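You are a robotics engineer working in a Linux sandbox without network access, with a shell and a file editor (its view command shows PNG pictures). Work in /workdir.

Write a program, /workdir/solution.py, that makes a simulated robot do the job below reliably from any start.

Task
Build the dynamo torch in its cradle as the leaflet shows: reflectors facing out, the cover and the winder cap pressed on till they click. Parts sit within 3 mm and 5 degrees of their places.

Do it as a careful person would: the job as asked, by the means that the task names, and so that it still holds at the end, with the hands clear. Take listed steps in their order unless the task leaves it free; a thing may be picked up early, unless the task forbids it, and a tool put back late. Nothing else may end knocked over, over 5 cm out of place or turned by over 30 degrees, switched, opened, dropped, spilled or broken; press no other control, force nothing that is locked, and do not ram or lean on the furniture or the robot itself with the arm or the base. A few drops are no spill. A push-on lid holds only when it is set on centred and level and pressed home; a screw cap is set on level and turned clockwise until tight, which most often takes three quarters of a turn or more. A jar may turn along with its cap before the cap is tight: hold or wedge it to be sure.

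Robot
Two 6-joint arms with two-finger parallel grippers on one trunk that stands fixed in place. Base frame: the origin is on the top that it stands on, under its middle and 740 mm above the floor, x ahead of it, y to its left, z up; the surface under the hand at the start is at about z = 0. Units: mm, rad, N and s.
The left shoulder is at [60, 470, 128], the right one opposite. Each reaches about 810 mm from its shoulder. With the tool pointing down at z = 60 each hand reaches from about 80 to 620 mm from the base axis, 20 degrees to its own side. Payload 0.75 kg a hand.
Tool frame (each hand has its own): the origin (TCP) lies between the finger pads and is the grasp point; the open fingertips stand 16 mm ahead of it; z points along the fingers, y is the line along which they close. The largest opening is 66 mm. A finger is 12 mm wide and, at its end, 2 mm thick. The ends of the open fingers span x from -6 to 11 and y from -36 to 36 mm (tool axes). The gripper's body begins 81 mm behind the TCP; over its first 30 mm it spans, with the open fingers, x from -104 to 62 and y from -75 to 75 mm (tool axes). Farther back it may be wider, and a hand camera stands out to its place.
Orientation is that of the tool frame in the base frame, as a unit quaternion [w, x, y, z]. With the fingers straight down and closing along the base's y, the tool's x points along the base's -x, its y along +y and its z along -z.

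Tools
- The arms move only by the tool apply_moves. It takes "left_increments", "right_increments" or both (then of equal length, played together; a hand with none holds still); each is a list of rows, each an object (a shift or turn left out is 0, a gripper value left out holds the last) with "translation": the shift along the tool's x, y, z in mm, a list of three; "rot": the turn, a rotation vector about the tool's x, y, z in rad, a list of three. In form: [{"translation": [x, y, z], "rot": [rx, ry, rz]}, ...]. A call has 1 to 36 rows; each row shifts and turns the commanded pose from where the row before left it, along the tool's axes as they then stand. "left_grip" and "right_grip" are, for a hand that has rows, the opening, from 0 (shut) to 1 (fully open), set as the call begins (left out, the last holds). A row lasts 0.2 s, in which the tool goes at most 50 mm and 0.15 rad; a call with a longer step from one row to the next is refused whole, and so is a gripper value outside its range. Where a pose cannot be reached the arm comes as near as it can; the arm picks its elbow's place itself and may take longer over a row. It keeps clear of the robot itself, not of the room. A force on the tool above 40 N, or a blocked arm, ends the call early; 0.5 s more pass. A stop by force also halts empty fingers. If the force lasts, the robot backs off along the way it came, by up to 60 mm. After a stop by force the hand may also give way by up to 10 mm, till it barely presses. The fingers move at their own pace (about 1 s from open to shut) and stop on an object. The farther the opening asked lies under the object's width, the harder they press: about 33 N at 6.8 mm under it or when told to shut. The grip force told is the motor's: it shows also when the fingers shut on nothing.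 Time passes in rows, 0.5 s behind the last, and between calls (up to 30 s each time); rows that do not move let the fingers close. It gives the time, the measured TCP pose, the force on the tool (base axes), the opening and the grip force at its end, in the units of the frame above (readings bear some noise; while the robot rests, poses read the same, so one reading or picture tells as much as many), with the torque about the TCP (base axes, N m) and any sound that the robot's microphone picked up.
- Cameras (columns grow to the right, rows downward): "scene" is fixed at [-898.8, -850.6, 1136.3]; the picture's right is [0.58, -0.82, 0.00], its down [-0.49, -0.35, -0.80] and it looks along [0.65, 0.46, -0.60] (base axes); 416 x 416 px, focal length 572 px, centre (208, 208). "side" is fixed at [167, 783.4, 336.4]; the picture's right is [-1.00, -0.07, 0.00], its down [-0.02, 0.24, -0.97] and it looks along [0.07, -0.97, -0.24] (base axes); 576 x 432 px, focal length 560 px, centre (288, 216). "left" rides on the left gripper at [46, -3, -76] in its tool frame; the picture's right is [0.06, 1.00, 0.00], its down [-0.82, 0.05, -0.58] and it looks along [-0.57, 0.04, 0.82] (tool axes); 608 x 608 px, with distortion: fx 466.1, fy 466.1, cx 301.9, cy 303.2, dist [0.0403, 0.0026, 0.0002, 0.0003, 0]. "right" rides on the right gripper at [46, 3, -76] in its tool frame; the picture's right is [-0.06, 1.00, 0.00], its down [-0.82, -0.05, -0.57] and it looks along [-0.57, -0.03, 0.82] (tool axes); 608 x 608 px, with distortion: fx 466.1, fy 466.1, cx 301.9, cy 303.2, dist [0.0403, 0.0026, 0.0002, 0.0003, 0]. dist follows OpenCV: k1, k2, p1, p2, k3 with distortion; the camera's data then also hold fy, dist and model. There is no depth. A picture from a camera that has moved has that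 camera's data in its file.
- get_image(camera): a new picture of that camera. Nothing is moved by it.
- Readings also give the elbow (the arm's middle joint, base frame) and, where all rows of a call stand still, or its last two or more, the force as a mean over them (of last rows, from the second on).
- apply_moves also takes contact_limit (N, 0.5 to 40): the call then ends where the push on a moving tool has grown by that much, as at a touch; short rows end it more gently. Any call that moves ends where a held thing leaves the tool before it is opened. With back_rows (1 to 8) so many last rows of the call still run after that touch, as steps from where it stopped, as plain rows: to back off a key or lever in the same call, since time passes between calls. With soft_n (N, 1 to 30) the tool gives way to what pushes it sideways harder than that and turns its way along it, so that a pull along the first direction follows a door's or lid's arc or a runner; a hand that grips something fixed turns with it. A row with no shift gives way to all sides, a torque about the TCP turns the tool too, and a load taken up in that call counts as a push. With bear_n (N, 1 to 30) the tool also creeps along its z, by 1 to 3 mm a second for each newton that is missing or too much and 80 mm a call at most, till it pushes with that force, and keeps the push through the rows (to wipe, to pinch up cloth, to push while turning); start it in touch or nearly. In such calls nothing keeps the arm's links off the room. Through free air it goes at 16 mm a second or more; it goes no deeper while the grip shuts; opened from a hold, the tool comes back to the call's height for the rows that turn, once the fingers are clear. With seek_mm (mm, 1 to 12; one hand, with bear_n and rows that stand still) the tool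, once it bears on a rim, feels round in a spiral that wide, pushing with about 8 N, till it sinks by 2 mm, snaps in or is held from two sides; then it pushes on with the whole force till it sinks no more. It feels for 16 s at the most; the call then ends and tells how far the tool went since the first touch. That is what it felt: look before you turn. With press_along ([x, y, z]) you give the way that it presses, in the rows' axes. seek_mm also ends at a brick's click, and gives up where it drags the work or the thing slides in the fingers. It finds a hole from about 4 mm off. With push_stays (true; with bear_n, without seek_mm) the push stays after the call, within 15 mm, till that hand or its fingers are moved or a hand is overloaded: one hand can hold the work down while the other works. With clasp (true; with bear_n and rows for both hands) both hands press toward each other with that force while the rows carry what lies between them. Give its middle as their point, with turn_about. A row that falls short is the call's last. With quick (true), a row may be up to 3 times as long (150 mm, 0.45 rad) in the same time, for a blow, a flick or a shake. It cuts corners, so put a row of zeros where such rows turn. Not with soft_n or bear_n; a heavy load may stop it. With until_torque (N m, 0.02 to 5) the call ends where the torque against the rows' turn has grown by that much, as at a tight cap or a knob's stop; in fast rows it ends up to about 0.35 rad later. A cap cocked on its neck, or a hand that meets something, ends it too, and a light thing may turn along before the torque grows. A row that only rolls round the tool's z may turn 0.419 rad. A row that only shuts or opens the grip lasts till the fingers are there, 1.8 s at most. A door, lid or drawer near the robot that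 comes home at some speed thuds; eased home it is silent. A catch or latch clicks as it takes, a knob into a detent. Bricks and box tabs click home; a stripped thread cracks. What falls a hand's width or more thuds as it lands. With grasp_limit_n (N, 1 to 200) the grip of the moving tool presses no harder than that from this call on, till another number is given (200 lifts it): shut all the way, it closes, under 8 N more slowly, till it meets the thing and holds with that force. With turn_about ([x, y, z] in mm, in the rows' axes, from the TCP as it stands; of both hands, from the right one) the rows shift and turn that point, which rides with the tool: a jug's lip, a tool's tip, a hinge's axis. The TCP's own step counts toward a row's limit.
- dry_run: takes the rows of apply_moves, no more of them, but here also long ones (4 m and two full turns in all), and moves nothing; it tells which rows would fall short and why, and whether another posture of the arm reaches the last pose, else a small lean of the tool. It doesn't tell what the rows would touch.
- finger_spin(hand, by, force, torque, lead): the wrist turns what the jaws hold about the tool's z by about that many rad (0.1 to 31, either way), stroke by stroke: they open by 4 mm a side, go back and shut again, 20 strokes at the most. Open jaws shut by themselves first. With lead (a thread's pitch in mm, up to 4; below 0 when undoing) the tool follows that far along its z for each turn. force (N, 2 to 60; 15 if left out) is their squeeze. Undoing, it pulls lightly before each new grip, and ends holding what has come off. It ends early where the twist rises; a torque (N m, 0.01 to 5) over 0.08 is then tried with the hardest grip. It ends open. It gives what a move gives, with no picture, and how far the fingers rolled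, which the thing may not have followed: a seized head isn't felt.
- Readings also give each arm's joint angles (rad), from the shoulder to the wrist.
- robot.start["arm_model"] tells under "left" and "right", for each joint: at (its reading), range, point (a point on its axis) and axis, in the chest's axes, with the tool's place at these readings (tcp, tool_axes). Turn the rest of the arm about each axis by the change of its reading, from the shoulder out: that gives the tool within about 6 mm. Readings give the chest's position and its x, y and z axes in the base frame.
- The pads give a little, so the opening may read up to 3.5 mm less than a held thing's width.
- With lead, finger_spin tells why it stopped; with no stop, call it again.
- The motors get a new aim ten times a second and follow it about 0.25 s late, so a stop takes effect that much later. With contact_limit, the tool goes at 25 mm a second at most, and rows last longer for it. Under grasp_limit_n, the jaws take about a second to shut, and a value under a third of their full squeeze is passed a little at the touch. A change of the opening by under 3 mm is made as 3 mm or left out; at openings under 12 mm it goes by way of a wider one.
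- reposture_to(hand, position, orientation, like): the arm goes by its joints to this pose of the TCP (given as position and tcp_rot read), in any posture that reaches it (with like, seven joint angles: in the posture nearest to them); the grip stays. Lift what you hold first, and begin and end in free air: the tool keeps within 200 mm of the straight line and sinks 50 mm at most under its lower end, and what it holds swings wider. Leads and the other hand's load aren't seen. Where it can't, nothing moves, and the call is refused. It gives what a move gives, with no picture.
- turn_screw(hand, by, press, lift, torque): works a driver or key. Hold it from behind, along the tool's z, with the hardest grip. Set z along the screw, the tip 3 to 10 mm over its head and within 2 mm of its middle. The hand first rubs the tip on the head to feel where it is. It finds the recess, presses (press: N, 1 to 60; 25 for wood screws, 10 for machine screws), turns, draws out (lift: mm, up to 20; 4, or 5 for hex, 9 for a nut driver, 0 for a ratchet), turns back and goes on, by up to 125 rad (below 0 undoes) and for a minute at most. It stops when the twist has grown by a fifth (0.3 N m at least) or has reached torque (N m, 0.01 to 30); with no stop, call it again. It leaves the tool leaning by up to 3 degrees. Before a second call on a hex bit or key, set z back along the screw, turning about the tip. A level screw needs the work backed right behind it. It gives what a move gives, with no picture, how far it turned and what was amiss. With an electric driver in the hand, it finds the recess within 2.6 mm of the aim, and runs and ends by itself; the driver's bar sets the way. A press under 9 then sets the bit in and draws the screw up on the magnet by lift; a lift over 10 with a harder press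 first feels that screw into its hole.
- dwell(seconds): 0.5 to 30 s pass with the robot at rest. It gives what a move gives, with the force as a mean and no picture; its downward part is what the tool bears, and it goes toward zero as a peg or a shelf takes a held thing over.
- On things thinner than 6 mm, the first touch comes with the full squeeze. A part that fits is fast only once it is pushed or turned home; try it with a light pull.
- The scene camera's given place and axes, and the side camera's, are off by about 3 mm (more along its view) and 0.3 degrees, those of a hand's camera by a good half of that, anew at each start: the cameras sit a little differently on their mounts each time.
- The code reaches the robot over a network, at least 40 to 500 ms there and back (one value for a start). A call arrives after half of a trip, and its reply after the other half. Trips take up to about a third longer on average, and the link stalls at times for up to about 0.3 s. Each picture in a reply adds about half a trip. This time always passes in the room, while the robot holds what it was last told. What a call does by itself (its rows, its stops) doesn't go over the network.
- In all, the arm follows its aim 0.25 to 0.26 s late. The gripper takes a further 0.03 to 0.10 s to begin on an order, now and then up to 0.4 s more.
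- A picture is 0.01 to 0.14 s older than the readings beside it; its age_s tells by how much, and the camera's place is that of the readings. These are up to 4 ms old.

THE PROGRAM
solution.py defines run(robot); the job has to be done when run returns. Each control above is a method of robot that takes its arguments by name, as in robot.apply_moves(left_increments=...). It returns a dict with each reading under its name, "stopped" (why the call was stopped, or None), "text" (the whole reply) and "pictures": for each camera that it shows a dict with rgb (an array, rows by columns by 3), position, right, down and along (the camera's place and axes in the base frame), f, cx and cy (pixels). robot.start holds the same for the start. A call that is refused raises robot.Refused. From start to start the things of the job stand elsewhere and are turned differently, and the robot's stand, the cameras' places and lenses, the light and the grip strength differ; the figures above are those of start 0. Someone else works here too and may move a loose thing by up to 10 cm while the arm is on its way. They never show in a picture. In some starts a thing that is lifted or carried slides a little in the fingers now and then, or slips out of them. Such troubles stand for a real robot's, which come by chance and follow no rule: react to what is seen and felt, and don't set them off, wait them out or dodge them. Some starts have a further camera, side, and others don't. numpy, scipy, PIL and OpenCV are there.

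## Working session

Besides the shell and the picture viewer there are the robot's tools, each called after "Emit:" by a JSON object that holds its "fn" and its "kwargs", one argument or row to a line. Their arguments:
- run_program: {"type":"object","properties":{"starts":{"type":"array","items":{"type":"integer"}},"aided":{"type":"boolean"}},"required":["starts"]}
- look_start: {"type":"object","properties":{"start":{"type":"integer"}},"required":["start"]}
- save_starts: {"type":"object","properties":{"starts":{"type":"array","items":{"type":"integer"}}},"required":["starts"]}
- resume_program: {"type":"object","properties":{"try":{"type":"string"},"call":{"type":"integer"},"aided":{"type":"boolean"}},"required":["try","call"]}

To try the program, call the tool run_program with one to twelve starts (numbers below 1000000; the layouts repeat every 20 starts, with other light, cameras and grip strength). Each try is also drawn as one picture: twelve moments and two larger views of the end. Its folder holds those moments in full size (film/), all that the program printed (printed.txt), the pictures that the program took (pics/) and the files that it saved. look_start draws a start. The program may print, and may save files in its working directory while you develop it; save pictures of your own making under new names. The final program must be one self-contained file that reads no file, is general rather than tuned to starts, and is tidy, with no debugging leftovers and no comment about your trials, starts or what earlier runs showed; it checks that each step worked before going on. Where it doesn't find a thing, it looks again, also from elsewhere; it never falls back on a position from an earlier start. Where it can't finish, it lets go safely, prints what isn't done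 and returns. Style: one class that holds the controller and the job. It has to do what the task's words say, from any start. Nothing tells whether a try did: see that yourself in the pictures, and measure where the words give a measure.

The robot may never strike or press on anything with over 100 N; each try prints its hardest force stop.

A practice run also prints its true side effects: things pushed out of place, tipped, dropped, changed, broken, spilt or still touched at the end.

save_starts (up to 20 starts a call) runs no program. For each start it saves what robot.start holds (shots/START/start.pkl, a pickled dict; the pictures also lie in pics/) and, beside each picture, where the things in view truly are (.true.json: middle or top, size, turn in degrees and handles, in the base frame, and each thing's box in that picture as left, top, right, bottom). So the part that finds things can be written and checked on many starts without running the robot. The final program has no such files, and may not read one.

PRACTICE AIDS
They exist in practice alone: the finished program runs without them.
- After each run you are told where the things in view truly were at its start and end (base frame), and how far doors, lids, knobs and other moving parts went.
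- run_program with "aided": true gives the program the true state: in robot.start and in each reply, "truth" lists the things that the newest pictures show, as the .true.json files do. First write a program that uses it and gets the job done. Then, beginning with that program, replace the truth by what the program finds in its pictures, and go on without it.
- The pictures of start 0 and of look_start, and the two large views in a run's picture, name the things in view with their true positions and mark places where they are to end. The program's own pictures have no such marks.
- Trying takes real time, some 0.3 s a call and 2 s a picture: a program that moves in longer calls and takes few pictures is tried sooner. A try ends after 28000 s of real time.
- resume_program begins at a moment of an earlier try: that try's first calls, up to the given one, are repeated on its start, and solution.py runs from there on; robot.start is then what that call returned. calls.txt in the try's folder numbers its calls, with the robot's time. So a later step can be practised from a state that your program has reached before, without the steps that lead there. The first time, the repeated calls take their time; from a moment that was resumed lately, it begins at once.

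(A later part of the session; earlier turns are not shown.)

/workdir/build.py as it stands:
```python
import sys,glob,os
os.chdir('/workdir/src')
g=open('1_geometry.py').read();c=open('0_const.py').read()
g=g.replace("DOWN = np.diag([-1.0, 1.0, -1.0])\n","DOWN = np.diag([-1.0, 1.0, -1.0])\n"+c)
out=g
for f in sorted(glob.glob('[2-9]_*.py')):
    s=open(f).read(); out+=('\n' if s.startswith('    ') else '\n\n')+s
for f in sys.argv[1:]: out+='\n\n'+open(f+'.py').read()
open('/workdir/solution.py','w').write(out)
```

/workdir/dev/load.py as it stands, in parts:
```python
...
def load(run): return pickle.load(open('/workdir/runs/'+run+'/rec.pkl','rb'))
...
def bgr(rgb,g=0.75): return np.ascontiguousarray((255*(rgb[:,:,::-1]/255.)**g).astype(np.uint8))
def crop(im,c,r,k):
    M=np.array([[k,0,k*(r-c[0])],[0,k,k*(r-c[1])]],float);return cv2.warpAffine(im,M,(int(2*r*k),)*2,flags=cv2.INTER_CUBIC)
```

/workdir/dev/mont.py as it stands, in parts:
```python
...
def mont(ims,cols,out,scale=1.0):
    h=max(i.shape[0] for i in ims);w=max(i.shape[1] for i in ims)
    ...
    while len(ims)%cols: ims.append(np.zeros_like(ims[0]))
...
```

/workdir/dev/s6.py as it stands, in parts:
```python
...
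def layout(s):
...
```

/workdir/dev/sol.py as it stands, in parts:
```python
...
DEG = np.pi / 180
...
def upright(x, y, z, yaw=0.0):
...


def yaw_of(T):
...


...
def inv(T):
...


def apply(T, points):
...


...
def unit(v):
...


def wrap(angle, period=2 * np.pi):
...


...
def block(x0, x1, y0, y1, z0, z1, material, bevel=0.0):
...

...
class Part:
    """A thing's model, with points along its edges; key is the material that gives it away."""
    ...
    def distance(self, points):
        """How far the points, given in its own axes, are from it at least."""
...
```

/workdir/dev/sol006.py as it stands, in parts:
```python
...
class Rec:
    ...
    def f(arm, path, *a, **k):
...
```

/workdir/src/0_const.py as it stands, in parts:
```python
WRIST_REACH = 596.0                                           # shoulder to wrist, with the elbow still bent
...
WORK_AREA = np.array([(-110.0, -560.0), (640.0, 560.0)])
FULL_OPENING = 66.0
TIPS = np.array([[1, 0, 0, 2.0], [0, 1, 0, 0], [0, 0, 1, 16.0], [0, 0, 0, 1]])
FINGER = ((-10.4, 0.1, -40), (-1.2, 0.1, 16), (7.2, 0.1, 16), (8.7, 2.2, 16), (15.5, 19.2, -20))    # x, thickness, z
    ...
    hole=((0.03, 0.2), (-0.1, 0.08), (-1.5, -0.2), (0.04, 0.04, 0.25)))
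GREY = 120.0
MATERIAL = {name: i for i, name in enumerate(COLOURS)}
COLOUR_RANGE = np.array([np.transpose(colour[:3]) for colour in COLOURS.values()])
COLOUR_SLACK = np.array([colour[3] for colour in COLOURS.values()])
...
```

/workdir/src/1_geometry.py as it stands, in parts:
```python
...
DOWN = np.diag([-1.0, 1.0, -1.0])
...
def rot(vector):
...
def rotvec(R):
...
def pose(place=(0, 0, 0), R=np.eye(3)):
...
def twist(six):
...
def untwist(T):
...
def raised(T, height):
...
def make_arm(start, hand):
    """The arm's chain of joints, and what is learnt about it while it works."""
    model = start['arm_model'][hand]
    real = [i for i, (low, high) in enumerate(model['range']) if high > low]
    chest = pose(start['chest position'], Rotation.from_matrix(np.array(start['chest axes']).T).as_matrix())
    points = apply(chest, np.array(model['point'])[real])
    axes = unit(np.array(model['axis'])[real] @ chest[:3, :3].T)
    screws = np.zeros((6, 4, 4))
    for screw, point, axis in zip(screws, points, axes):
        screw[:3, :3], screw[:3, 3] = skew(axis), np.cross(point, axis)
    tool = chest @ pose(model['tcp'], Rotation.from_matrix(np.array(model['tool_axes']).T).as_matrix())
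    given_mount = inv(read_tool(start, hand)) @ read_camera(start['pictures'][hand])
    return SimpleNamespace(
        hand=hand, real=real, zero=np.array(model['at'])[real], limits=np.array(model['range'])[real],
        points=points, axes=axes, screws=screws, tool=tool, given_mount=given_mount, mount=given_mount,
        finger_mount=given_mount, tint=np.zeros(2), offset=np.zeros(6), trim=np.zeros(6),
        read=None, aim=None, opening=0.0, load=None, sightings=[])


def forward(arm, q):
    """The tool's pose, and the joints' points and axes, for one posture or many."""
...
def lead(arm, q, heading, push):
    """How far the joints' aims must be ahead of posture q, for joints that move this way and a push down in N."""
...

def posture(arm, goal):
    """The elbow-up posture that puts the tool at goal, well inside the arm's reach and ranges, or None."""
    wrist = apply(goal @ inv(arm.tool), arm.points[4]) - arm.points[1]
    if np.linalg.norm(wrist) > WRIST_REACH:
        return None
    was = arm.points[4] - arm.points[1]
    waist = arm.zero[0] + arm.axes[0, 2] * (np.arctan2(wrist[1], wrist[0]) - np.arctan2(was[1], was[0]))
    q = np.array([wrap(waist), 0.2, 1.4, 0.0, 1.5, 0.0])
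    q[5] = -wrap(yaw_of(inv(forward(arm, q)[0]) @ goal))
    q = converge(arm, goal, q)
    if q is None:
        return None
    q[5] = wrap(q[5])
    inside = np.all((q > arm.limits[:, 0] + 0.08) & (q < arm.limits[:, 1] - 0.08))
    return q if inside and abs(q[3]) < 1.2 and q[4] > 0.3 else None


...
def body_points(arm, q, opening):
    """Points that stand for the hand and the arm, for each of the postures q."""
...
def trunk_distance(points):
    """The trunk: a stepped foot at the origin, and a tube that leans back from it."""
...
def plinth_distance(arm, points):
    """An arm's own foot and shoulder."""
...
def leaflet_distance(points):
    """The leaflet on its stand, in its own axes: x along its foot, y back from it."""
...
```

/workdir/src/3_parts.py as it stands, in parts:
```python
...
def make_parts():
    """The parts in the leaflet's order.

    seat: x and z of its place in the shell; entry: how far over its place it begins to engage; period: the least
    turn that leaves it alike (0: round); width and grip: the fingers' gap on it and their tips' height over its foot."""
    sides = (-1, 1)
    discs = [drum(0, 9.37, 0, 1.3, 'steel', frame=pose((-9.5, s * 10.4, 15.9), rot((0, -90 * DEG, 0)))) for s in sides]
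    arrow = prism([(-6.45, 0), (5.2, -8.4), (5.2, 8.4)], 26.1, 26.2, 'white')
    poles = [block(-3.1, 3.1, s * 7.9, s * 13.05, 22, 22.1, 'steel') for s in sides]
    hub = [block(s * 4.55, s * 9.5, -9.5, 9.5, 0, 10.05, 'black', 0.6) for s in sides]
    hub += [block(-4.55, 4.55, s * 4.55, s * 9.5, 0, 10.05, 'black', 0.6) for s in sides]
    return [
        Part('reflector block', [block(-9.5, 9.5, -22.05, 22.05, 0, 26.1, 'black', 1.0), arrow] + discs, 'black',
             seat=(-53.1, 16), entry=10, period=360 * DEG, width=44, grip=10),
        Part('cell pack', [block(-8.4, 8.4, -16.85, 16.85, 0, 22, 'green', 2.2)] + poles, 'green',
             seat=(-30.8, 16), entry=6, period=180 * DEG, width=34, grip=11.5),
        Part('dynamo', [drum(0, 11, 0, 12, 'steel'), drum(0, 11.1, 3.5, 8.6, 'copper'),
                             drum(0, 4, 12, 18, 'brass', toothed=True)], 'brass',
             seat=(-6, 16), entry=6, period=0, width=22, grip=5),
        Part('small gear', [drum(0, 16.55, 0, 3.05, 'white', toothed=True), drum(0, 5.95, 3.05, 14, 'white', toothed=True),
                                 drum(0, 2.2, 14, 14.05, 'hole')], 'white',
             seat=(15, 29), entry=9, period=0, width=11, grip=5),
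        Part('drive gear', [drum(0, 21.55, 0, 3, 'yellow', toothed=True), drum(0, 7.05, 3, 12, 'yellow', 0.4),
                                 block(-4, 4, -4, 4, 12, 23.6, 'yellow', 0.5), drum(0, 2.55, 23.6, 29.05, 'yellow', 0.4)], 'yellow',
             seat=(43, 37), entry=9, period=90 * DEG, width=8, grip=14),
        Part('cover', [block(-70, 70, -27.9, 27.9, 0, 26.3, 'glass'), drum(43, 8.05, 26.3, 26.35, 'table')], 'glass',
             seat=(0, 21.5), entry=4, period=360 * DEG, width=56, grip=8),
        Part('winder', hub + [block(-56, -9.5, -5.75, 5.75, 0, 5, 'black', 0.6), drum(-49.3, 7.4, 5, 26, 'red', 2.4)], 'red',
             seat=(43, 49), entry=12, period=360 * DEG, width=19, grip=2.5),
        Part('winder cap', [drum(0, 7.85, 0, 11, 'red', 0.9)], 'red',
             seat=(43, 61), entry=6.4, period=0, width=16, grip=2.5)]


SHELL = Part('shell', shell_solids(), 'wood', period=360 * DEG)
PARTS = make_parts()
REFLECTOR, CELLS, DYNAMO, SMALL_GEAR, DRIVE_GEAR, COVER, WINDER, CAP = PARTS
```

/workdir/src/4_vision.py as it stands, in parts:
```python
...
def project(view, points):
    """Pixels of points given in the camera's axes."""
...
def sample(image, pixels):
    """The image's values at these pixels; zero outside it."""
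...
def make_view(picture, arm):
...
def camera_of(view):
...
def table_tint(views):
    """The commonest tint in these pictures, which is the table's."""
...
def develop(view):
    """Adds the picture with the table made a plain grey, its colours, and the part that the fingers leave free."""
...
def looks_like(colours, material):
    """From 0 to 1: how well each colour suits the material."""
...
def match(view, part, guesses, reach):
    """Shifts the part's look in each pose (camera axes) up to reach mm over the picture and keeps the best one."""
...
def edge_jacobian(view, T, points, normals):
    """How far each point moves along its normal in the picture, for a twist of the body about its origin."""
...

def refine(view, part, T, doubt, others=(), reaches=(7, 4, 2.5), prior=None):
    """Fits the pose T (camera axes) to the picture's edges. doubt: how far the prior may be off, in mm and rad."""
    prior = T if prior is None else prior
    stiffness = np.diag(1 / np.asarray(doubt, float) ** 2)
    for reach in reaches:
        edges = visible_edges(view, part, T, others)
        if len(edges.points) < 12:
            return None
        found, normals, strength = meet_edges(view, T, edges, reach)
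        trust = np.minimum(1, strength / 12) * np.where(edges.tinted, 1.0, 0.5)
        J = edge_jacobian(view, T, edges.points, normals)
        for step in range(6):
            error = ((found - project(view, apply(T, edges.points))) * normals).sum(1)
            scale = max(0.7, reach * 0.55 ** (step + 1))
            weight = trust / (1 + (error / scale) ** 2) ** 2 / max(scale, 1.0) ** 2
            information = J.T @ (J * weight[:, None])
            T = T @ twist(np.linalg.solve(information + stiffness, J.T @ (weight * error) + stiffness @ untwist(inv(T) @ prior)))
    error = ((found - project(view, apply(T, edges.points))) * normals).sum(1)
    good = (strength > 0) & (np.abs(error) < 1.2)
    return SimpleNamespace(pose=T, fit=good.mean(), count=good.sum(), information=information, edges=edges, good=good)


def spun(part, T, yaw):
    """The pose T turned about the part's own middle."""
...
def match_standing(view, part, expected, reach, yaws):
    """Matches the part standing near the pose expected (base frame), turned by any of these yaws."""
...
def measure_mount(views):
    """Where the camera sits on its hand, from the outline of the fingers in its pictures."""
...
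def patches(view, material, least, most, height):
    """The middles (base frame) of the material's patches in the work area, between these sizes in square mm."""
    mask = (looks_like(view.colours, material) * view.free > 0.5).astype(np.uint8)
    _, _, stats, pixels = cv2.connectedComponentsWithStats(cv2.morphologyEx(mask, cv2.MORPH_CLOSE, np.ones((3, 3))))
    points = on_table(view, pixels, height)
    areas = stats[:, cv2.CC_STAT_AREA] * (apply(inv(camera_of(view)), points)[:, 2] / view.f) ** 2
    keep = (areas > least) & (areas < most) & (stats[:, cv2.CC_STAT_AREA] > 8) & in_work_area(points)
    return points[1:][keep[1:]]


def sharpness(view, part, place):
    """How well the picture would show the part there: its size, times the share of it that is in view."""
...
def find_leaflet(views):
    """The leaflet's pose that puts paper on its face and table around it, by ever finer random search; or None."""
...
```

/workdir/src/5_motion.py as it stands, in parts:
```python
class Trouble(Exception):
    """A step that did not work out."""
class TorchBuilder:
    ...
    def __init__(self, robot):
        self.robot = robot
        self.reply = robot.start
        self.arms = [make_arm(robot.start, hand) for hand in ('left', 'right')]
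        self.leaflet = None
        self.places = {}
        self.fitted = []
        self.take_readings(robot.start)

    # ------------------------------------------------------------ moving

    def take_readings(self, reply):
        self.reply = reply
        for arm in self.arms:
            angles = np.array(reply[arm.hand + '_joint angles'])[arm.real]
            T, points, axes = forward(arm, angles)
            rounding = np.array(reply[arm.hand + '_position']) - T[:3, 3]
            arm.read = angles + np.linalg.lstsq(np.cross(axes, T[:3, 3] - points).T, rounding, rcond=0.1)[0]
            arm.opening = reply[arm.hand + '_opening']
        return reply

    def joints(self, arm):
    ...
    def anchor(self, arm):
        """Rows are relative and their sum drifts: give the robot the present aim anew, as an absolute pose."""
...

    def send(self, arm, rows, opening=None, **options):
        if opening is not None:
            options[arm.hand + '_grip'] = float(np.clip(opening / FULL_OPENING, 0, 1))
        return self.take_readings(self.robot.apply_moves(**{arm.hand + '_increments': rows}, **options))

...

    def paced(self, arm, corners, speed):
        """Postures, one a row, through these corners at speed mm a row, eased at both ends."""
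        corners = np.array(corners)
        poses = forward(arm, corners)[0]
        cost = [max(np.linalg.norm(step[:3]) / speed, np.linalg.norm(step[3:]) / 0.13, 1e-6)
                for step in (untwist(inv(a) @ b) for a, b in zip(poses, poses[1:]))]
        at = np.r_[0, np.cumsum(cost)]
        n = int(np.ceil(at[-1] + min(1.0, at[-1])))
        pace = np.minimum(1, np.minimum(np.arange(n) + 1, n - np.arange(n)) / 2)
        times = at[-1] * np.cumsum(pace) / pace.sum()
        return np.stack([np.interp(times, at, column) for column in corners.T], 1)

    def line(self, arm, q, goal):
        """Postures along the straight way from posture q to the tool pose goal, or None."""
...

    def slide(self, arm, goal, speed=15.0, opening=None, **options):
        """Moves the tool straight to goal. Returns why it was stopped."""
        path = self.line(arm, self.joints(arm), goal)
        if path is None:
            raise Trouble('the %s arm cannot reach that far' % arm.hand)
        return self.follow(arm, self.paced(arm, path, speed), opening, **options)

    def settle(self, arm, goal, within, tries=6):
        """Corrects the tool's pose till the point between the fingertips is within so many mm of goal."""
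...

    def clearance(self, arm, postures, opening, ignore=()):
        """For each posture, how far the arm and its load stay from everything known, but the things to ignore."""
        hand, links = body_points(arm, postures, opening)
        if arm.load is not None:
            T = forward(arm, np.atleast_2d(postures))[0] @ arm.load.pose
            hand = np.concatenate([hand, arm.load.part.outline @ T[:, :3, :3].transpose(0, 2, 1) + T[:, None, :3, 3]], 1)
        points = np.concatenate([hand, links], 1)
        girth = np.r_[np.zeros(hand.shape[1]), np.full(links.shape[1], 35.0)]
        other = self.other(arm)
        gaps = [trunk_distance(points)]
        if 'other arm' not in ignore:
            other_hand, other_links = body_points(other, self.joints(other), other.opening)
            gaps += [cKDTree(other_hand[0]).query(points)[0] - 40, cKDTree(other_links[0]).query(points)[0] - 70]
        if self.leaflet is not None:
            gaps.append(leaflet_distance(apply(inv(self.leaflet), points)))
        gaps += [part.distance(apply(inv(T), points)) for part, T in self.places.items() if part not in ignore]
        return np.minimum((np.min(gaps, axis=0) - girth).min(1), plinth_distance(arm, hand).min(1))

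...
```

View /workdir/pics/t.png

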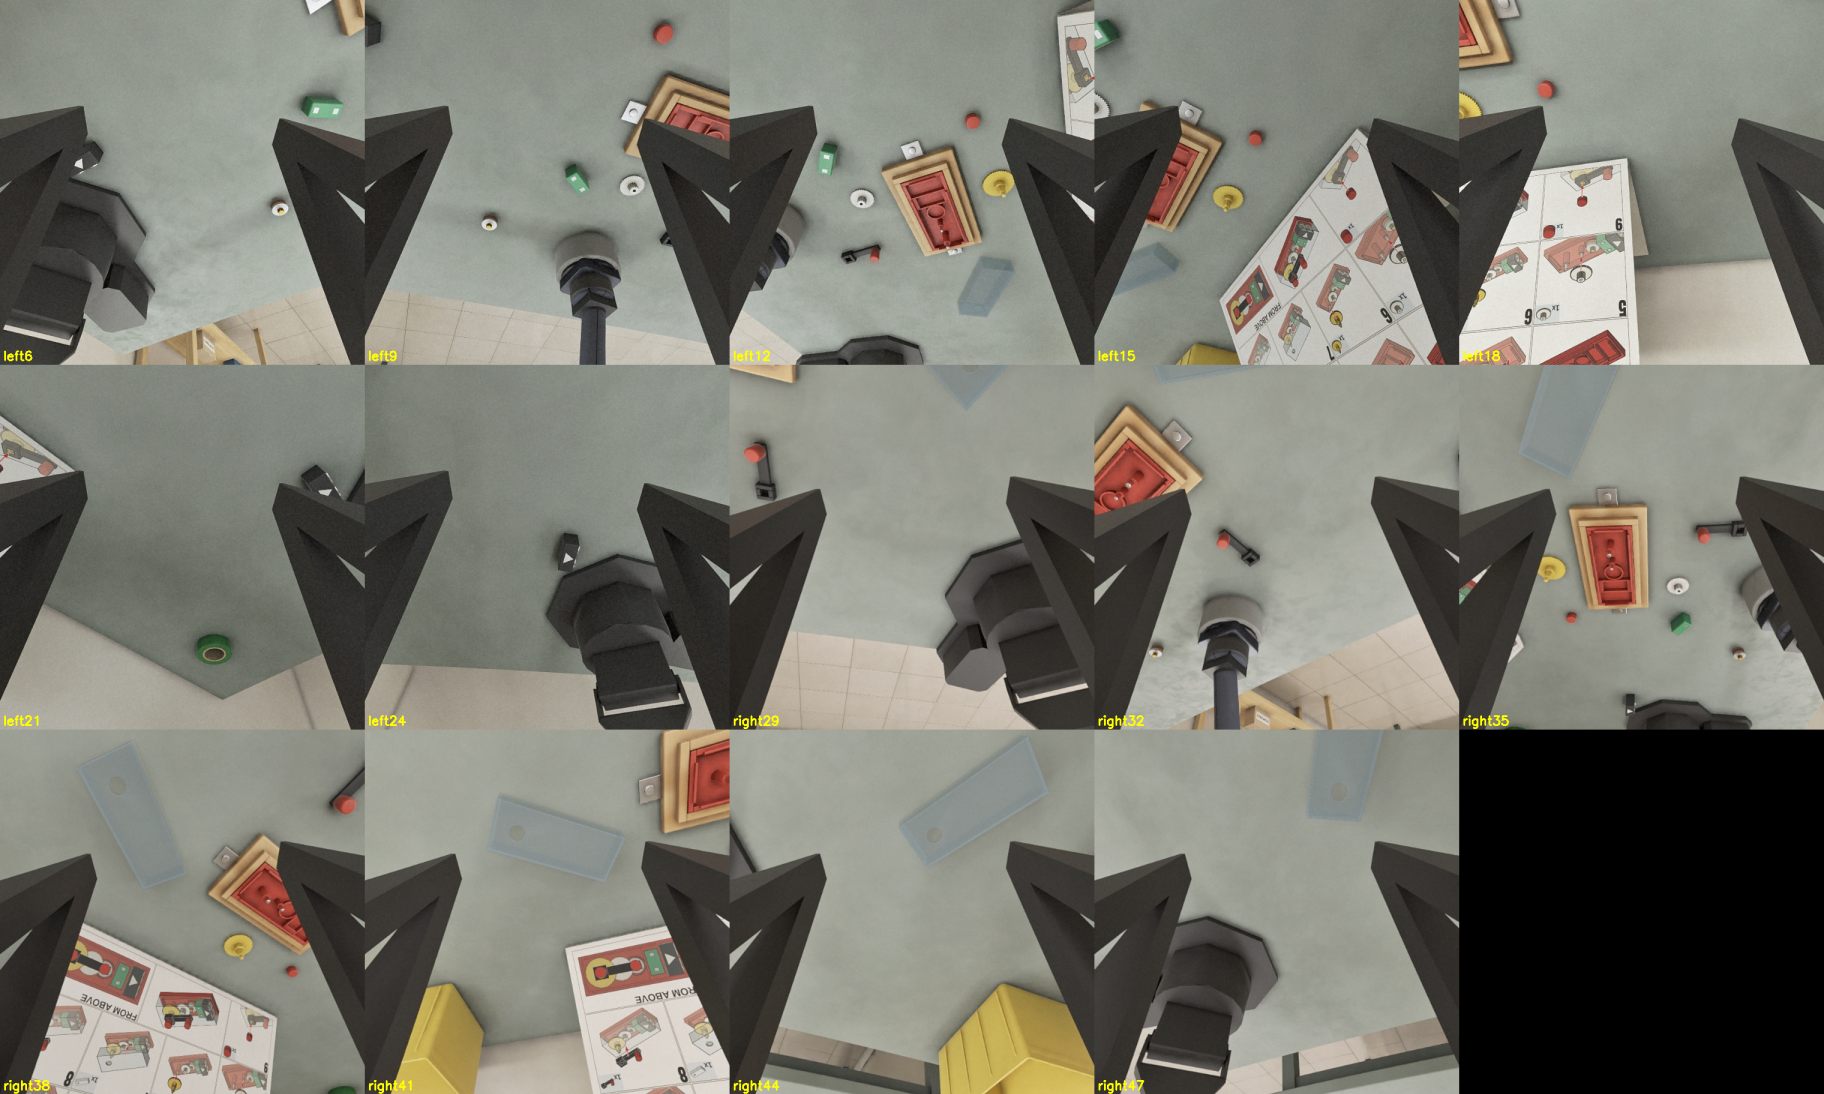

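```bash
cd /workdir && cat >> src/4_vision.py <<'E'


def square_turn(view, T):
    """By how much the drive gear (camera axes) must be turned to put its square's edges on the picture's."""
    grey = cv2.GaussianBlur(np.log(view.image.mean(2)), (0, 0), 0.8)
    turns, scores = np.arange(-45, 45, 2) * DEG, []
    for turn in turns:
        turned = T @ upright(0, 0, 0, turn)
        edges = SQUARE.edges
        eye = unit(edges[:, :3] - inv(turned)[:3, 3])
        edges = edges[np.minimum((eye * edges[:, 6:9]).sum(1), (eye * edges[:, 9:12]).sum(1)) < -0.1]
        at = apply(turned, edges[:, :3])
        along = unit(project(view, at + 0.1 * edges[:, 3:6] @ turned[:3, :3].T) - project(view, at))
        lines = project(view, at)[:, None, None] + SHIFTS[None, :, None] + np.array([-0.8, 0.8])[:, None] * (along[:, ::-1] * (1, -1))[:, None, None]
        contrast = np.abs(np.diff(sample(grey, lines.reshape(len(at), -1, 2)).reshape(len(at), -1, 2), axis=2))[..., 0]
        scores.append(np.sqrt(contrast).mean(0).max())
    square_turn.s = np.array(scores)
    return turns[gaussian_filter1d(scores, 1.5, mode='wrap').argmax()]
E
cat >> src/3_parts.py <<'E'
SQUARE = Part('square', [block(-3.85, 3.85, -3.85, 3.85, 12, 23.5, 'yellow')], 'yellow')
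SHIFTS = np.stack(np.meshgrid(*[np.arange(-2, 2.1, 1.0)] * 2), -1).reshape(-1, 2)
E
cd dev && cat > s7.py <<'E'
from sv import *
if not os.path.exists('Vd.pkl'):
    import models
    V=pickle.load(open('V.pkl','rb'));pickle.dump([v for v in V if getattr(v,'name','')=='drive'],open('Vd.pkl','wb'))
V=pickle.load(open('Vd.pkl','rb'));ims=[]
for v in V:
    tr=load(f'006_start{v.s}')['extra']['truth']['drive gear'];v.arm.trim=0
    w=develop(v);cam=camera_of(v);f=refine(w,DRIVE_GEAR,v.T,(3,3,1,.01,.01,.01));T=f.pose
    t=square_turn(w,T);s=square_turn.s
    print(v.s,v.arm.hand,'dist %d'%np.linalg.norm(T[:3,3]),'err %.1f'%(wrap(yaw_of(cam@T)+t-tr['yaw']*DEG,np.pi/2)/DEG),'peak %.3f mean %.3f'%(s.max(),s.mean()))
    ims.append(crop(bgr(v.rgb,.8),project(w,apply(T,(0,0,15))),70,2.5))
mont(ims,5,'/workdir/pics/t.png')
E
python3 s7.py
```

```text
2 right dist 152 err -0.5 peak 0.211 mean 0.178
2 right dist 135 err -1.7 peak 0.265 mean 0.211
2 right dist 154 err -9.9 peak 0.267 mean 0.246
2 right dist 173 err 5.9 peak 0.237 mean 0.205
7 left dist 130 err -0.4 peak 0.200 mean 0.174
7 left dist 141 err 31.9 peak 0.225 mean 0.215
7 left dist 164 err 0.1 peak 0.240 mean 0.207
14 left dist 150 err 16.0 peak 0.263 mean 0.221
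14 left dist 134 err 6.1 peak 0.356 mean 0.277
18 right dist 128 err 0.6 peak 0.393 mean 0.256
```

View /workdir/pics/t.png

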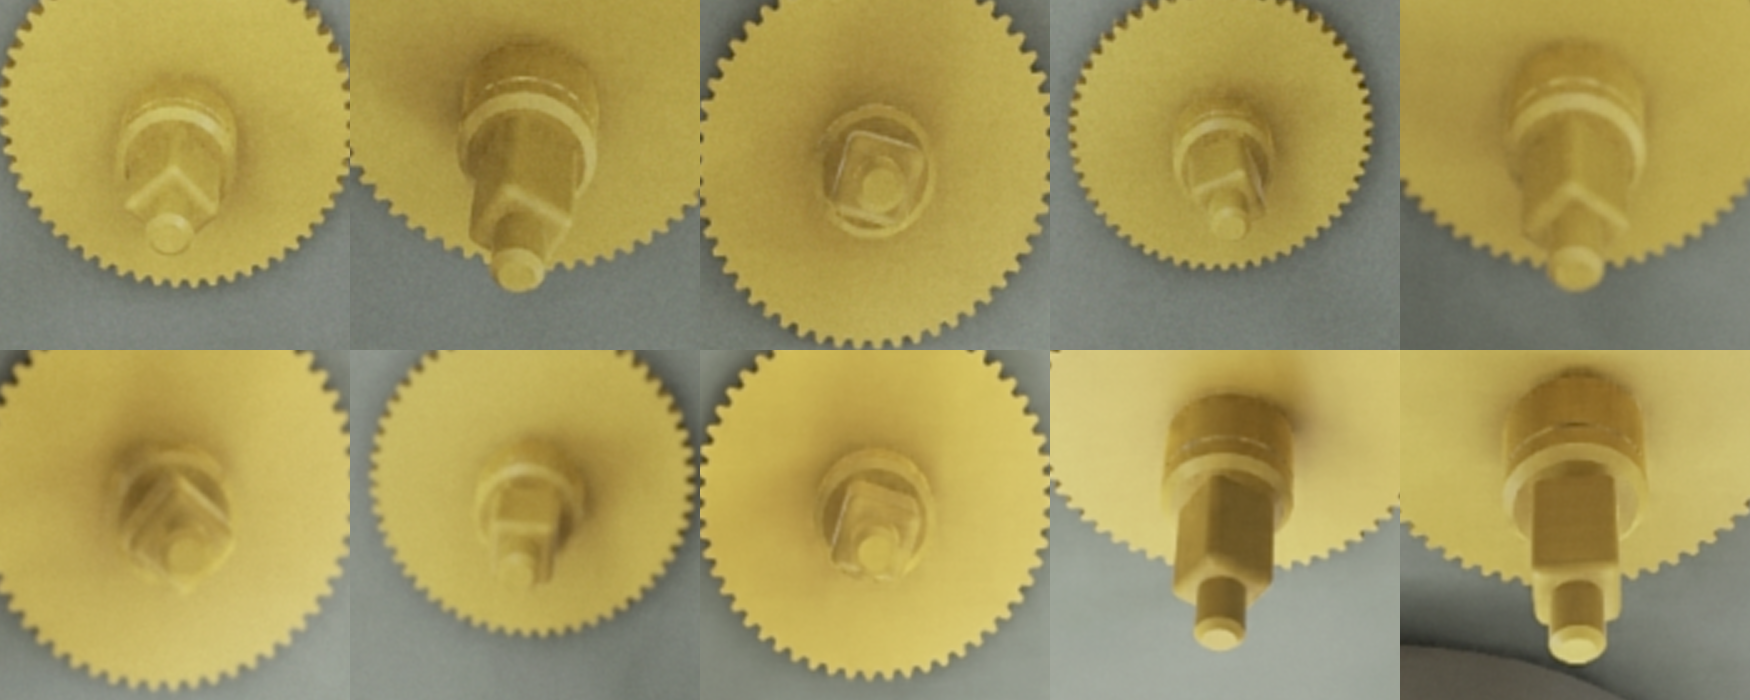

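```bash
cd /workdir && python3 - <<'E'
s=open('src/4_vision.py').read()
i=s.index("def square_turn")
s=s[:i]+'''def square_turn(view, T):
    """By how much the drive gear (camera axes) must be turned for its square's bright top to lie as in the picture."""
    grey = cv2.GaussianBlur(np.log(view.image.mean(2)), (0, 0), 0.7)
    shifts = np.stack(np.meshgrid(*[np.arange(-4, 4.1)] * 2), -1).reshape(-1, 1, 2)
    eye = unit(inv(T)[:3, 3] * (1, 1, 0))
    normals = np.arange(-180, 180, 2) * DEG
    rises = []
    for normal in normals:
        side = T @ upright(0, 0, 23.5, normal)
        inner, outer = (sample(grey, project(view, apply(side, [(x, y, 0) for y in np.linspace(-3.2, 3.2, 12)])) + shifts)
                        for x in (3.6, 4.4))
        rises.append(np.tanh((inner - outer) / 0.1).mean(1) * max(0, eye @ (np.cos(normal), np.sin(normal), 0)) ** 2)
    square_turn.s=s=np.reshape(rises, (4, 45, -1)).sum(0).max(1)
    return wrap(normals[s.argmax()], 90 * DEG)
'''
open('src/4_vision.py','w').write(s)
s=open('src/3_parts.py').read()
s=s[:s.index("SQUARE = ")]
open('src/3_parts.py','w').write(s)
E
cd dev; python3 s7.py
```

```text
2 right dist 152 err 0.5 peak 0.882 mean 0.568
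2 right dist 135 err 3.3 peak 0.863 mean 0.656
2 right dist 154 err -0.9 peak 0.937 mean 0.574
2 right dist 173 err -3.1 peak 0.834 mean 0.576
7 left dist 130 err -3.4 peak 0.787 mean 0.548
7 left dist 141 err -11.1 peak 0.738 mean 0.457
7 left dist 164 err -0.9 peak 0.848 mean 0.582
14 left dist 150 err -3.0 peak 0.757 mean 0.532
14 left dist 134 err 5.1 peak 0.912 mean 0.731
18 right dist 128 err 1.6 peak 0.967 mean 0.647
```

```bash
cd /workdir && cp -r src /tmp/src_before_job && python3 - <<'E'
def sub(f,a,b,n=1):
    s=open('src/'+f).read(); assert a in s,(f,a); open('src/'+f,'w').write(s.replace(a,b) if n==0 else s.replace(a,b,n))
sub('4_vision.py',"""    square_turn.s=s=np.reshape(rises, (4, 45, -1)).sum(0).max(1)
    return wrap(normals[s.argmax()], 90 * DEG)""","""    return wrap(normals[np.reshape(rises, (4, 45, -1)).sum(0).max(1).argmax()], 90 * DEG)""")
sub('4_vision.py',"np.tanh((inner - outer) / 0.1)","np.tanh((inner - outer) / 0.15)")
sub('1_geometry.py','''def posture(arm, goal):
    """The elbow-up posture that puts the tool at goal, well inside the arm's reach and ranges, or None."""
    wrist = apply(goal @ inv(arm.tool), arm.points[4]) - arm.points[1]
''','''def wrist_of(arm, T):
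    """From the shoulder to the wrist, with the tool in the pose T."""
    return apply(T @ inv(arm.tool), arm.points[4]) - arm.points[1]


def lifted(arm, T, height):
    """The tool pose T raised, and drawn in as far as the arm's reach needs."""
    wrist = wrist_of(arm, raised(T, height))
    excess = np.hypot(*wrist[:2]) - np.sqrt(max((WRIST_REACH - 1) ** 2 - wrist[2] ** 2, 0))
    return pose(-max(excess, 0) * unit(wrist * (1, 1, 0))) @ raised(T, height)


def posture(arm, goal):
    """The elbow-up posture that puts the tool at goal, well inside the arm's reach and ranges, or None."""
    wrist = wrist_of(arm, goal)
''')
sub('1_geometry.py',"load=None, sightings=[])","load=None, parked=False, sightings=[])")
# toothed bias in refine
sub('4_vision.py','''    """Fits the pose T (camera axes) to the picture's edges. doubt: how far the prior may be off, in mm and rad."""
    prior = T if prior is None else prior
    stiffness = np.diag(1 / np.asarray(doubt, float) ** 2)
''','''    """Fits the pose T (camera axes) to the picture's edges. doubt: how far T may be off, in mm and rad.

    Where the rim of a gear shows depends on what lies behind its teeth, so its swell is fitted too."""
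    prior, swell = T, 0.0
    stiffness = np.diag(1 / np.r_[doubt, 2.0] ** 2)
''')
sub('4_vision.py',"reaches=(7, 4, 2.5), prior=None):","reaches=(7, 4, 2.5)):")
sub('4_vision.py','''        J = edge_jacobian(view, T, edges.points, normals)
        for step in range(6):
            error = ((found - project(view, apply(T, edges.points))) * normals).sum(1)
''','''        J = np.c_[edge_jacobian(view, T, edges.points, normals), edges.toothed]
        for step in range(6):
            error = ((found - project(view, apply(T, edges.points))) * normals).sum(1) - swell * edges.toothed
''')
sub('4_vision.py','''            T = T @ twist(np.linalg.solve(information + stiffness, J.T @ (weight * error) + stiffness @ untwist(inv(T) @ prior)))
    error = ((found - project(view, apply(T, edges.points))) * normals).sum(1)
''','''            pull = J.T @ (weight * error) + stiffness @ np.r_[untwist(inv(T) @ prior), -swell]
            change = np.linalg.solve(information + stiffness, pull)
            T, swell = T @ twist(change[:6]), swell + change[6]
    error = ((found - project(view, apply(T, edges.points))) * normals).sum(1) - swell * edges.toothed
''')
sub('4_vision.py',"information=information, edges","information=information[:6, :6], edges")
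sub('4_vision.py',"(stats[:, cv2.CC_STAT_AREA] > 8)","(stats[:, cv2.CC_STAT_AREA] > 4)")
sub('4_vision.py','''def square_turn''','''def find_clutter(views):
    """Points of the table that wide, strongly coloured things such as bins stand on or hide."""
    steps = np.arange(-900, 900, 10.0)
    grid = np.stack(np.meshgrid(steps, steps, [0.0]), -1)[:, :, 0]
    tinted, bare = False, False
    for view in views:
        points = apply(inv(camera_of(view)), grid)
        pixels = project(view, points)
        seen, colours = (sample(view.free, pixels) > 0.99) & (points[..., 2] > 30), sample(view.colours, pixels)
        tinted = tinted | (seen & (np.abs(colours[..., :2]).max(2) > 0.3))
        bare = bare | (seen & (looks_like(colours, 0) > 0.3))
    return grid[cv2.morphologyEx(np.uint8(tinted & ~bare), cv2.MORPH_OPEN, np.ones((7, 7))) > 0]


def square_turn''')
sub('3_parts.py',"""    seat: x and z of its place in the shell; entry: how far over its place it begins to engage; period: the least
    turn that leaves it alike (0: round); width and grip: the fingers' gap on it and their tips' height over its foot.""",
"""    seat: x and z of its place in the shell; entry and rim: the most and the least that it stands over its place when it
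    has missed it; period: the least turn that leaves it alike (0: round); width and grip: the fingers' gap on it and
    their tips' height over its foot.""")
s=open('src/3_parts.py').read()
for a,b in (("entry=10, period=360","entry=10, rim=6, period=360"),("entry=6, period=180","entry=6, rim=6, period=180"),("entry=6, period=0, width=22","entry=6, rim=6, period=0, width=22"),("entry=9, period=0","entry=9, rim=9, period=0"),("entry=9, period=90","entry=9, rim=9, period=90"),("entry=4, period=360","entry=22, rim=4.5, period=360"),("entry=12, period","entry=12, rim=10, period"),("entry=6.4, period","entry=6.4, rim=6.4, period")):
    assert a in s,a; s=s.replace(a,b)
s+="CLICKING = (COVER, CAP)\n"
open('src/3_parts.py','w').write(s)
sub('0_const.py',"FULL_OPENING = 66.0\n","LOOKOUTS = ((250, 220), (200, 60), (330, 380), (130, 250))       # x and |y| of the places to look around from\nCLUTTER_TOP = 135.0\nFULL_OPENING = 66.0\n")

# ---- motion
sub('5_motion.py',"""        self.leaflet = None
        self.places = {}
        self.fitted = []
""","""        self.leaflet = None
        self.clutter = None
        self.places = {}
        self.fitted = []
        self.clicked = False
""")
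sub('5_motion.py',"""        self.reply = reply
        for arm in self.arms:""","""        self.reply = reply
        self.clicked |= any(sound in str(reply.get('heard')) for sound in ('snap', 'click'))
        for arm in self.arms:""")
s=open('src/5_motion.py').read()
a=s.index("    def send(");b=s.index("    def paced(")
s=s[:a]+'''    def send(self, arm, rows, opening=None):
        """Plays the rows. It is trouble if they are stopped or the load is lost."""
        grip = {} if opening is None else {arm.hand + '_grip': float(np.clip(opening / FULL_OPENING, 0, 1))}
        stopped = self.take_readings(self.robot.apply_moves(**{arm.hand + '_increments': rows}, **grip))['stopped']
        if arm.load is not None and arm.opening < 0.5 * arm.load.part.width:
            stopped = 'the %s is not in the fingers' % arm.load.part.name
            self.let_go(arm)
        if stopped:
            arm.aim = arm.read + lead(arm, arm.read, 0, 0)
            raise Trouble('the %s arm was stopped: %s' % (arm.hand, stopped))

    def grip(self, arm, opening):
        self.send(arm, [{}], opening)

    def follow(self, arm, path, opening=None, push=None):
        """Plays postures, one a row, leading each joint by its sag and friction.

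        push: the force straight down, in N, where the tool may be in touch."""
        before, heading, aims = self.joints(arm), np.zeros(6), []
        for q in path:
            moving = np.abs(q - before) > 0.0012
            heading, before = np.where(moving, np.sign(q - before), heading), np.where(moving, q, before)
            aims.append(q - arm.offset + lead(arm, q, heading, push or 0))
        poses, rows = forward(arm, np.array([arm.aim] + aims))[0], []
        for a, b in zip(poses, poses[1:]):
            step = untwist(inv(a) @ b)
            n = int(max(np.linalg.norm(step[:3]) / 49, np.linalg.norm(step[3:]) / 0.148)) + 1
            rows += [{'translation': (rot(-step[3:] * i / n) @ step[:3] / n).tolist(), 'rot': (step[3:] / n).tolist()}
                     for i in range(n)]
        for first in range(0, len(rows), 36):
            self.send(arm, rows[first:first + 36], opening)
        arm.aim = aims[-1]
        if push is None:
            arm.trim += 0.6 * np.abs(heading) * np.clip(path[-1] - self.joints(arm), -0.012, 0.012)

    def bear(self, arm, push):
        self.follow(arm, [self.joints(arm)] * 2, push=push)

'''+s[b:]
s=s.replace('''    def slide(self, arm, goal, speed=15.0, opening=None, **options):
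        """Moves the tool straight to goal. Returns why it was stopped."""''','''    def slide(self, arm, goal, speed=15.0, push=None):
        """Moves the tool straight to goal."""''')
s=s.replace("return self.follow(arm, self.paced(arm, path, speed), opening, **options)","self.follow(arm, self.paced(arm, path, speed), push=push)")
a=s.index("    def clearance(")
s=s[:a]+'''    def room(self, points, ignore=()):
        """How far these points are from the trunk and from all that is known on the table, but the things to ignore."""
        gaps = [trunk_distance(points)]
        gaps += [part.distance(apply(inv(T), points)) for part, T in self.places.items() if part not in ignore]
        if self.leaflet is not None:
            gaps.append(leaflet_distance(apply(inv(self.leaflet), points)))
        if self.clutter is not None:
            beside = self.clutter.query(points[..., :2], distance_upper_bound=200)[0] - 10
            gaps.append(np.maximum(beside, points[..., 2] - CLUTTER_TOP))
        return np.min(gaps, axis=0)

    def table_room(self, points, part):
        """How far these points of the table are from the arms' feet and from all else but the part."""
        return np.min([self.room(points, [part])] + [plinth_distance(arm, points) for arm in self.arms], axis=0)

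    def clearance(self, arm, postures, opening, ignore=()):
        """For each posture, how far the arm and its load stay from everything known, but the things to ignore."""
        hand, links = body_points(arm, postures, opening)
        if arm.load is not None and arm.load.part not in ignore:
            T = forward(arm, np.atleast_2d(postures))[0] @ arm.load.pose
            hand = np.concatenate([hand, arm.load.part.outline @ T[:, :3, :3].transpose(0, 2, 1) + T[:, None, :3, 3]], 1)
        points = np.concatenate([hand, links], 1)
        girth = np.r_[np.zeros(hand.shape[1]), np.full(links.shape[1], 35.0)]
        gaps = [self.room(points, ignore)]
        if 'other arm' not in ignore:
            other = self.other(arm)
            other_hand, other_links = body_points(other, self.joints(other), other.opening)
            gaps += [cKDTree(other_hand[0]).query(points)[0] - 40, cKDTree(other_links[0]).query(points)[0] - 70]
        return np.minimum((np.min(gaps, axis=0) - girth).min(1), plinth_distance(arm, hand).min(1))

    def route(self, arm, goal, opening):
        """The corners of a way to the posture goal that keeps clear, as low as it can be."""
        here = self.joints(arm)
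        ends = [forward(arm, q)[0] for q in (here, goal)]
        hub = arm.points[1] + (230, -np.sign(arm.points[1][1]) * 260, 0)
        margin = 30 if arm.load is None else 18
        best, best_gap = None, -np.inf
        for height in (0, 75, 95, 115, 140, 200, 290):
            up, down = (self.line(arm, q, lifted(arm, T, height - T[2, 3]) if height > T[2, 3] else T)
                        for q, T in zip((here, goal), ends))
            if up is None or down is None:
                continue
            middle = posture(arm, pose((*hub[:2], max(height, 75)), DOWN))
            for between in ([], [np.r_[middle[:5], up[-1][5]], np.r_[middle[:5], down[-1][5]]]):
                turns = [up[-1]] + between + [down[-1]]
                across = [q for a, b in zip(turns, turns[1:]) for q in np.linspace(a, b, int(np.abs(b - a).max() / 0.04) + 2)]
                way = np.array(up + across + down[::-1])
                gaps = self.clearance(arm, way, opening)
                tips = forward(arm, way)[0] @ TIPS
                wanted = np.min([gap - 2 + 60 * np.abs(way - q).max(1) for gap, q in zip(gaps[[0, -1]], (here, goal))], axis=0)
                gap = min((gaps - np.minimum(margin, wanted)).min(), tips[:, 2, 3].min() - min(40, tips[[0, -1], 2, 3].min() - 3))
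                if gap >= 0:
                    return way
                if gap > best_gap:
                    best, best_gap = way, gap
        if best_gap < -12:
            raise Trouble('the %s arm has no clear way' % arm.hand)
        return best

    def drive(self, arm, goal, opening=None):
        """Takes the tool through free air to the pose goal."""
        q = posture(arm, goal)
        if q is None:
            raise Trouble('the %s arm cannot reach that far' % arm.hand)
        self.anchor(arm)
        way = self.route(arm, q, max(arm.opening, opening or 0))
        arm.parked = False
        self.follow(arm, self.paced(arm, way, 45 if arm.load is None else 25), opening)

    def park(self, arm):
        if not arm.parked:
            x, y, _ = arm.points[1]
            self.drive(arm, pose((x + 230, y - np.sign(y) * 30, 230), DOWN))
            arm.parked = True

    def travel(self, arm, goal, opening=None):
        """Drives one arm, with the other one out of its way."""
        self.park(self.other(arm))
        self.drive(arm, goal, opening)
'''
open('src/5_motion.py','w').write(s)
E
cat > src/6_seeing.py <<'E'
    # ------------------------------------------------------------ looking

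    def picture(self, arm):
        return make_view(self.robot.get_image(camera=arm.hand)['pictures'][arm.hand], arm)

    def look(self, arm):
        return develop(self.picture(arm))

    def pan(self, arm, x, y):
        """Pictures all round, taken by rolling the wrist high over this point on the arm's own side."""
        q = posture(arm, pose((x, y * np.sign(arm.points[1][1]), 240), DOWN))
        rolls = np.arange(-3, 4) * 2 * np.pi / 7
        postures = np.array([np.r_[q[:5], roll] for roll in (rolls if arm.read[5] < 0 else -rolls)])
        pictures = []
        for q in postures[self.clearance(arm, postures, FULL_OPENING, ['other arm']) > 20]:
            self.travel(arm, forward(arm, q)[0], FULL_OPENING)
            pictures.append(self.picture(arm))
        return pictures

    def look_around(self, views, lookouts):
        """Yields these views, and then ever more of them from one lookout after the other."""
        yield views
        for lookout in lookouts:
            views = views + [develop(picture) for arm in self.arms for picture in self.pan(arm, *lookout)]
            yield views

    def views_of(self, arm, point, distances, leans, margin):
        """The postures, with their tool poses, from which the arm's camera sees point well above the fingers."""
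        ray = arm.mount[:3, :3] @ unit(np.array([0, -0.22, 1.0]))
        turns = [rot((0, 0, yaw)) @ rot((0, lean, 0)) @ DOWN for lean in leans for yaw in np.arange(12) * 30 * DEG]
        poses = [pose(point - R @ (arm.mount[:3, 3] + distance * ray), R) for distance in distances for R in turns]
        options = [(q, T) for q, T in ((posture(arm, T), T) for T in poses) if q is not None]
        if not options:
            return []
        gaps = self.clearance(arm, np.array([q for q, _ in options]), FULL_OPENING, ['other arm'])
        return [option for option, gap in zip(options, gaps) if gap > margin]

    def look_at(self, arm, point, distance, like):
        """A picture of point from about this far, in a posture like the one given; the other arm's if need be."""
        for arm in (arm, self.other(arm)):
            options = self.views_of(arm, point, (distance, distance + 40), (-0.25, 0, 0.25), 20)
            if options:
                self.travel(arm, min(options, key=lambda option: np.abs(option[0] - like).sum())[1], FULL_OPENING)
                return self.look(arm)
        raise Trouble('no camera gets a view of [%d, %d]' % tuple(point[:2]))

    def bodies(self, view, but):
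        """The other known things in the camera's axes, which may hide the one looked for or lie behind it."""
        to_camera = inv(camera_of(view))
        bodies = [(part, to_camera @ T) for part, T in self.places.items()]
        if view.arm.load is not None:
            bodies.append((view.arm.load.part, inv(view.arm.mount) @ view.arm.load.pose))
        return [(part, T) for part, T in bodies if part is not but]

    # ------------------------------------------------------------ calibrating

    def calibrate(self):
        """Fits the joints' offsets, the cameras' lean and the shell's place to all sightings of the shell."""
        def unpack(x):
            for arm, own in zip(self.arms, x[3:].reshape(2, 9)):
                arm.offset = own[:6] * 0.04
                arm.mount = TIPS @ pose(R=rot(own[6:] * 0.003)) @ inv(TIPS) @ arm.finger_mount
            self.places[SHELL] = upright(x[0], x[1], 0, x[2] / 100)

        def errors(x):
            unpack(x)
            out = [x[3:]]
            for arm in self.arms:
                if arm.sightings:
                    reads, poses, weights = (np.array(column) for column in zip(*arm.sightings))
                    cameras = forward(arm, reads + arm.offset)[0] @ arm.mount
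                    gaps = np.linalg.inv(cameras @ poses) @ self.places[SHELL]
                    out.append(np.einsum('nij,nj->ni', weights, np.c_[gaps[:, :3, 3], rotvec(gaps[:, :3, :3])]).ravel())
            return np.concatenate(out)

        shell = self.places[SHELL]
        start = np.r_[shell[:2, 3], yaw_of(shell) * 100, np.ravel([np.r_[arm.offset / 0.04, 0, 0, 0] for arm in self.arms])]
        unpack(least_squares(errors, start, loss='soft_l1', f_scale=2.0).x)

    def sight_shell(self, view, place):
        """Measures the shell, which is near this place, without trusting the camera's own."""
        expected = inv(camera_of(view)) @ place
        reach, scales = (45, (0.9, 0.95, 1, 1.05, 1.1)) if len(view.arm.sightings) < 3 else (15, (0.97, 1, 1.03))
        rough = match(view, SHELL, [pose(expected[:3, 3] * (k - 1)) @ spun(SHELL, expected, yaw)
                                    for k in scales for yaw in np.array([-2, -1, 0, 1, 2]) * min(0.06, reach / 400)], reach)
        if rough is None:
            return NO_FIT
        fits = [refine(view, SHELL, rough.pose, (10, 10, 10, 0.08, 0.08, 0.08), (), reaches)
                for reaches in ((14, 9, 6, 4, 2.5), (7, 5, 4, 2.5))]
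        return max(fits, key=lambda fit: fit.fit)

    def note_shell(self, view, fit):
        if fit.fit > 0.6 and fit.count > 500:
            spread = 4 * np.linalg.inv(fit.information + 1e-6 * np.eye(6)) + np.diag(np.square([0.25] * 3 + [0.002] * 3))
            view.arm.sightings.append((view.read, fit.pose, np.linalg.cholesky(np.linalg.inv(spread)).T))
            self.calibrate()

    def learn_arm(self, arm):
        """Looks at the shell from postures that differ as much as they can, to calibrate the arm."""
        views, wanted = [], len(arm.sightings) + 5
        while len(arm.sightings) < wanted and len(views) < 8:
            distances = (170, 210, 260) if views else (230, 270)
            options = self.views_of(arm, self.places[SHELL][:3, 3] + (0, 0, 15), distances, (-0.3, 0, 0.25), 35)
            if not options:
                break
            _, T = max(options, key=lambda o: min((np.abs((o[0] - view.read) * (2, 2, 2, 1, 1, 0.6)).sum() for view in views),
                                                  default=-np.abs(o[0] - arm.read).sum()))
            self.travel(arm, T, FULL_OPENING)
            views.append(self.look(arm))
            self.note_shell(views[-1], self.sight_shell(views[-1], self.places[SHELL]))
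        if len(arm.sightings) < 3:
            raise Trouble('the %s arm could not be calibrated on the shell' % arm.hand)
        return views

    # ------------------------------------------------------------ finding things

    def search(self, views, part):
        """Where the part most likely stands, going by these pictures; None if nothing looks like it."""
        area = np.prod((part.high - part.low)[:2])
        least = 1500 if part is SHELL else min(area / 40, 400)
        seeds = np.concatenate([patches(view, part.key, least, 3 * area, part.middle[2]) for view in views] + [np.zeros((0, 3))])
        seeds = seeds[self.table_room(seeds, part) > 3]
        yaws = np.arange(0, part.period or 0.1, 15 * DEG)
        best, best_merit = None, 0.25
        for _ in range(15):
            if not len(seeds):
                break
            close = np.linalg.norm(seeds[:, None] - seeds, axis=2) < 12 + part.radius / 2
            group = close[close.sum(1).argmax()]
            place, seeds = pose(seeds[group].mean(0) - part.middle), seeds[~group]
            sharp = np.array([sharpness(view, part, place) for view in views])
            for index in np.argsort(-sharp)[:3]:
                found = match_standing(views[index], part, place, 15 + part.radius / 2, yaws)
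                if found is not None and found.seen > 0.5 and sharp[index] > 0.4 * sharp.max():
                    merit = found.score * (0.2 + 0.8 * found.on_table)
                    if merit > best_merit and self.table_room(apply(found.place, [part.middle]), part)[0] > 3:
                        best, best_merit = found.place, merit
        return best

    def find(self, part, views, lookouts):
        """Puts the part on the map, looking from further places if these views do not show it. Returns all views."""
        for views in self.look_around(views, lookouts):
            place = self.search(views, part)
            if place is not None:
                self.places[part] = place
                return views
        raise Trouble('the %s is nowhere to be seen' % part.name)

    def survey(self):
        """Calibrates cameras and arms, and maps all that stands on the table."""
        views = []
        for arm in self.arms:
            pictures = self.pan(arm, *LOOKOUTS[0])
            arm.tint = table_tint(pictures)
            arm.mount = arm.finger_mount = measure_mount([develop(picture) for picture in pictures[::2]])
            views += [develop(picture) for picture in pictures]
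        views = self.find(SHELL, views, LOOKOUTS[1:])
        place = self.places[SHELL]
        clearest = sorted(views, key=lambda view: -sharpness(view, SHELL, place))[:4]
        either_way = [(T, [self.sight_shell(view, T) for view in clearest]) for T in (place, spun(SHELL, place, np.pi))]
        self.places[SHELL], fits = max(either_way, key=lambda way: sum(fit.count for fit in way[1]))
        for view, fit in zip(clearest, fits):
            self.note_shell(view, fit)
        self.leaflet = find_leaflet(views)
        for arm in self.arms[::-1]:
            views += self.learn_arm(arm)
        self.leaflet = find_leaflet(views)
        clutter = find_clutter(views)
        self.clutter = cKDTree(clutter[self.room(clutter) > 40, :2])
        for part in sorted(PARTS, key=lambda part: -part.radius):
            views = self.find(part, views, LOOKOUTS[1:])

    def locate(self, view, part, reach, spread):
        """Measures the part, which stands within reach of its place on the map and is turned by spread at most."""
        spread = min(spread, part.period / 2) * (part is not DRIVE_GEAR)
        rough = match_standing(view, part, self.places[part], reach, np.linspace(-spread, spread, 2 * int(spread / 0.15) + 1))
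        if rough is not None:
            rough = match_standing(view, part, rough.place, 4, (0, -0.1, -0.05, 0.05, 0.1) if spread else (0,))
        if rough is None or rough.suits < 0.35:
            return False
        camera = camera_of(view)
        doubt = (4, 4, 1.2, 0.012, 0.012, 0.1 if spread else 0.001)
        fit = refine(view, part, inv(camera) @ rough.place, doubt, self.bodies(view, part), (9, 6, 4, 2.5))
        if fit.fit < 0.4:
            return False
        place = camera @ fit.pose
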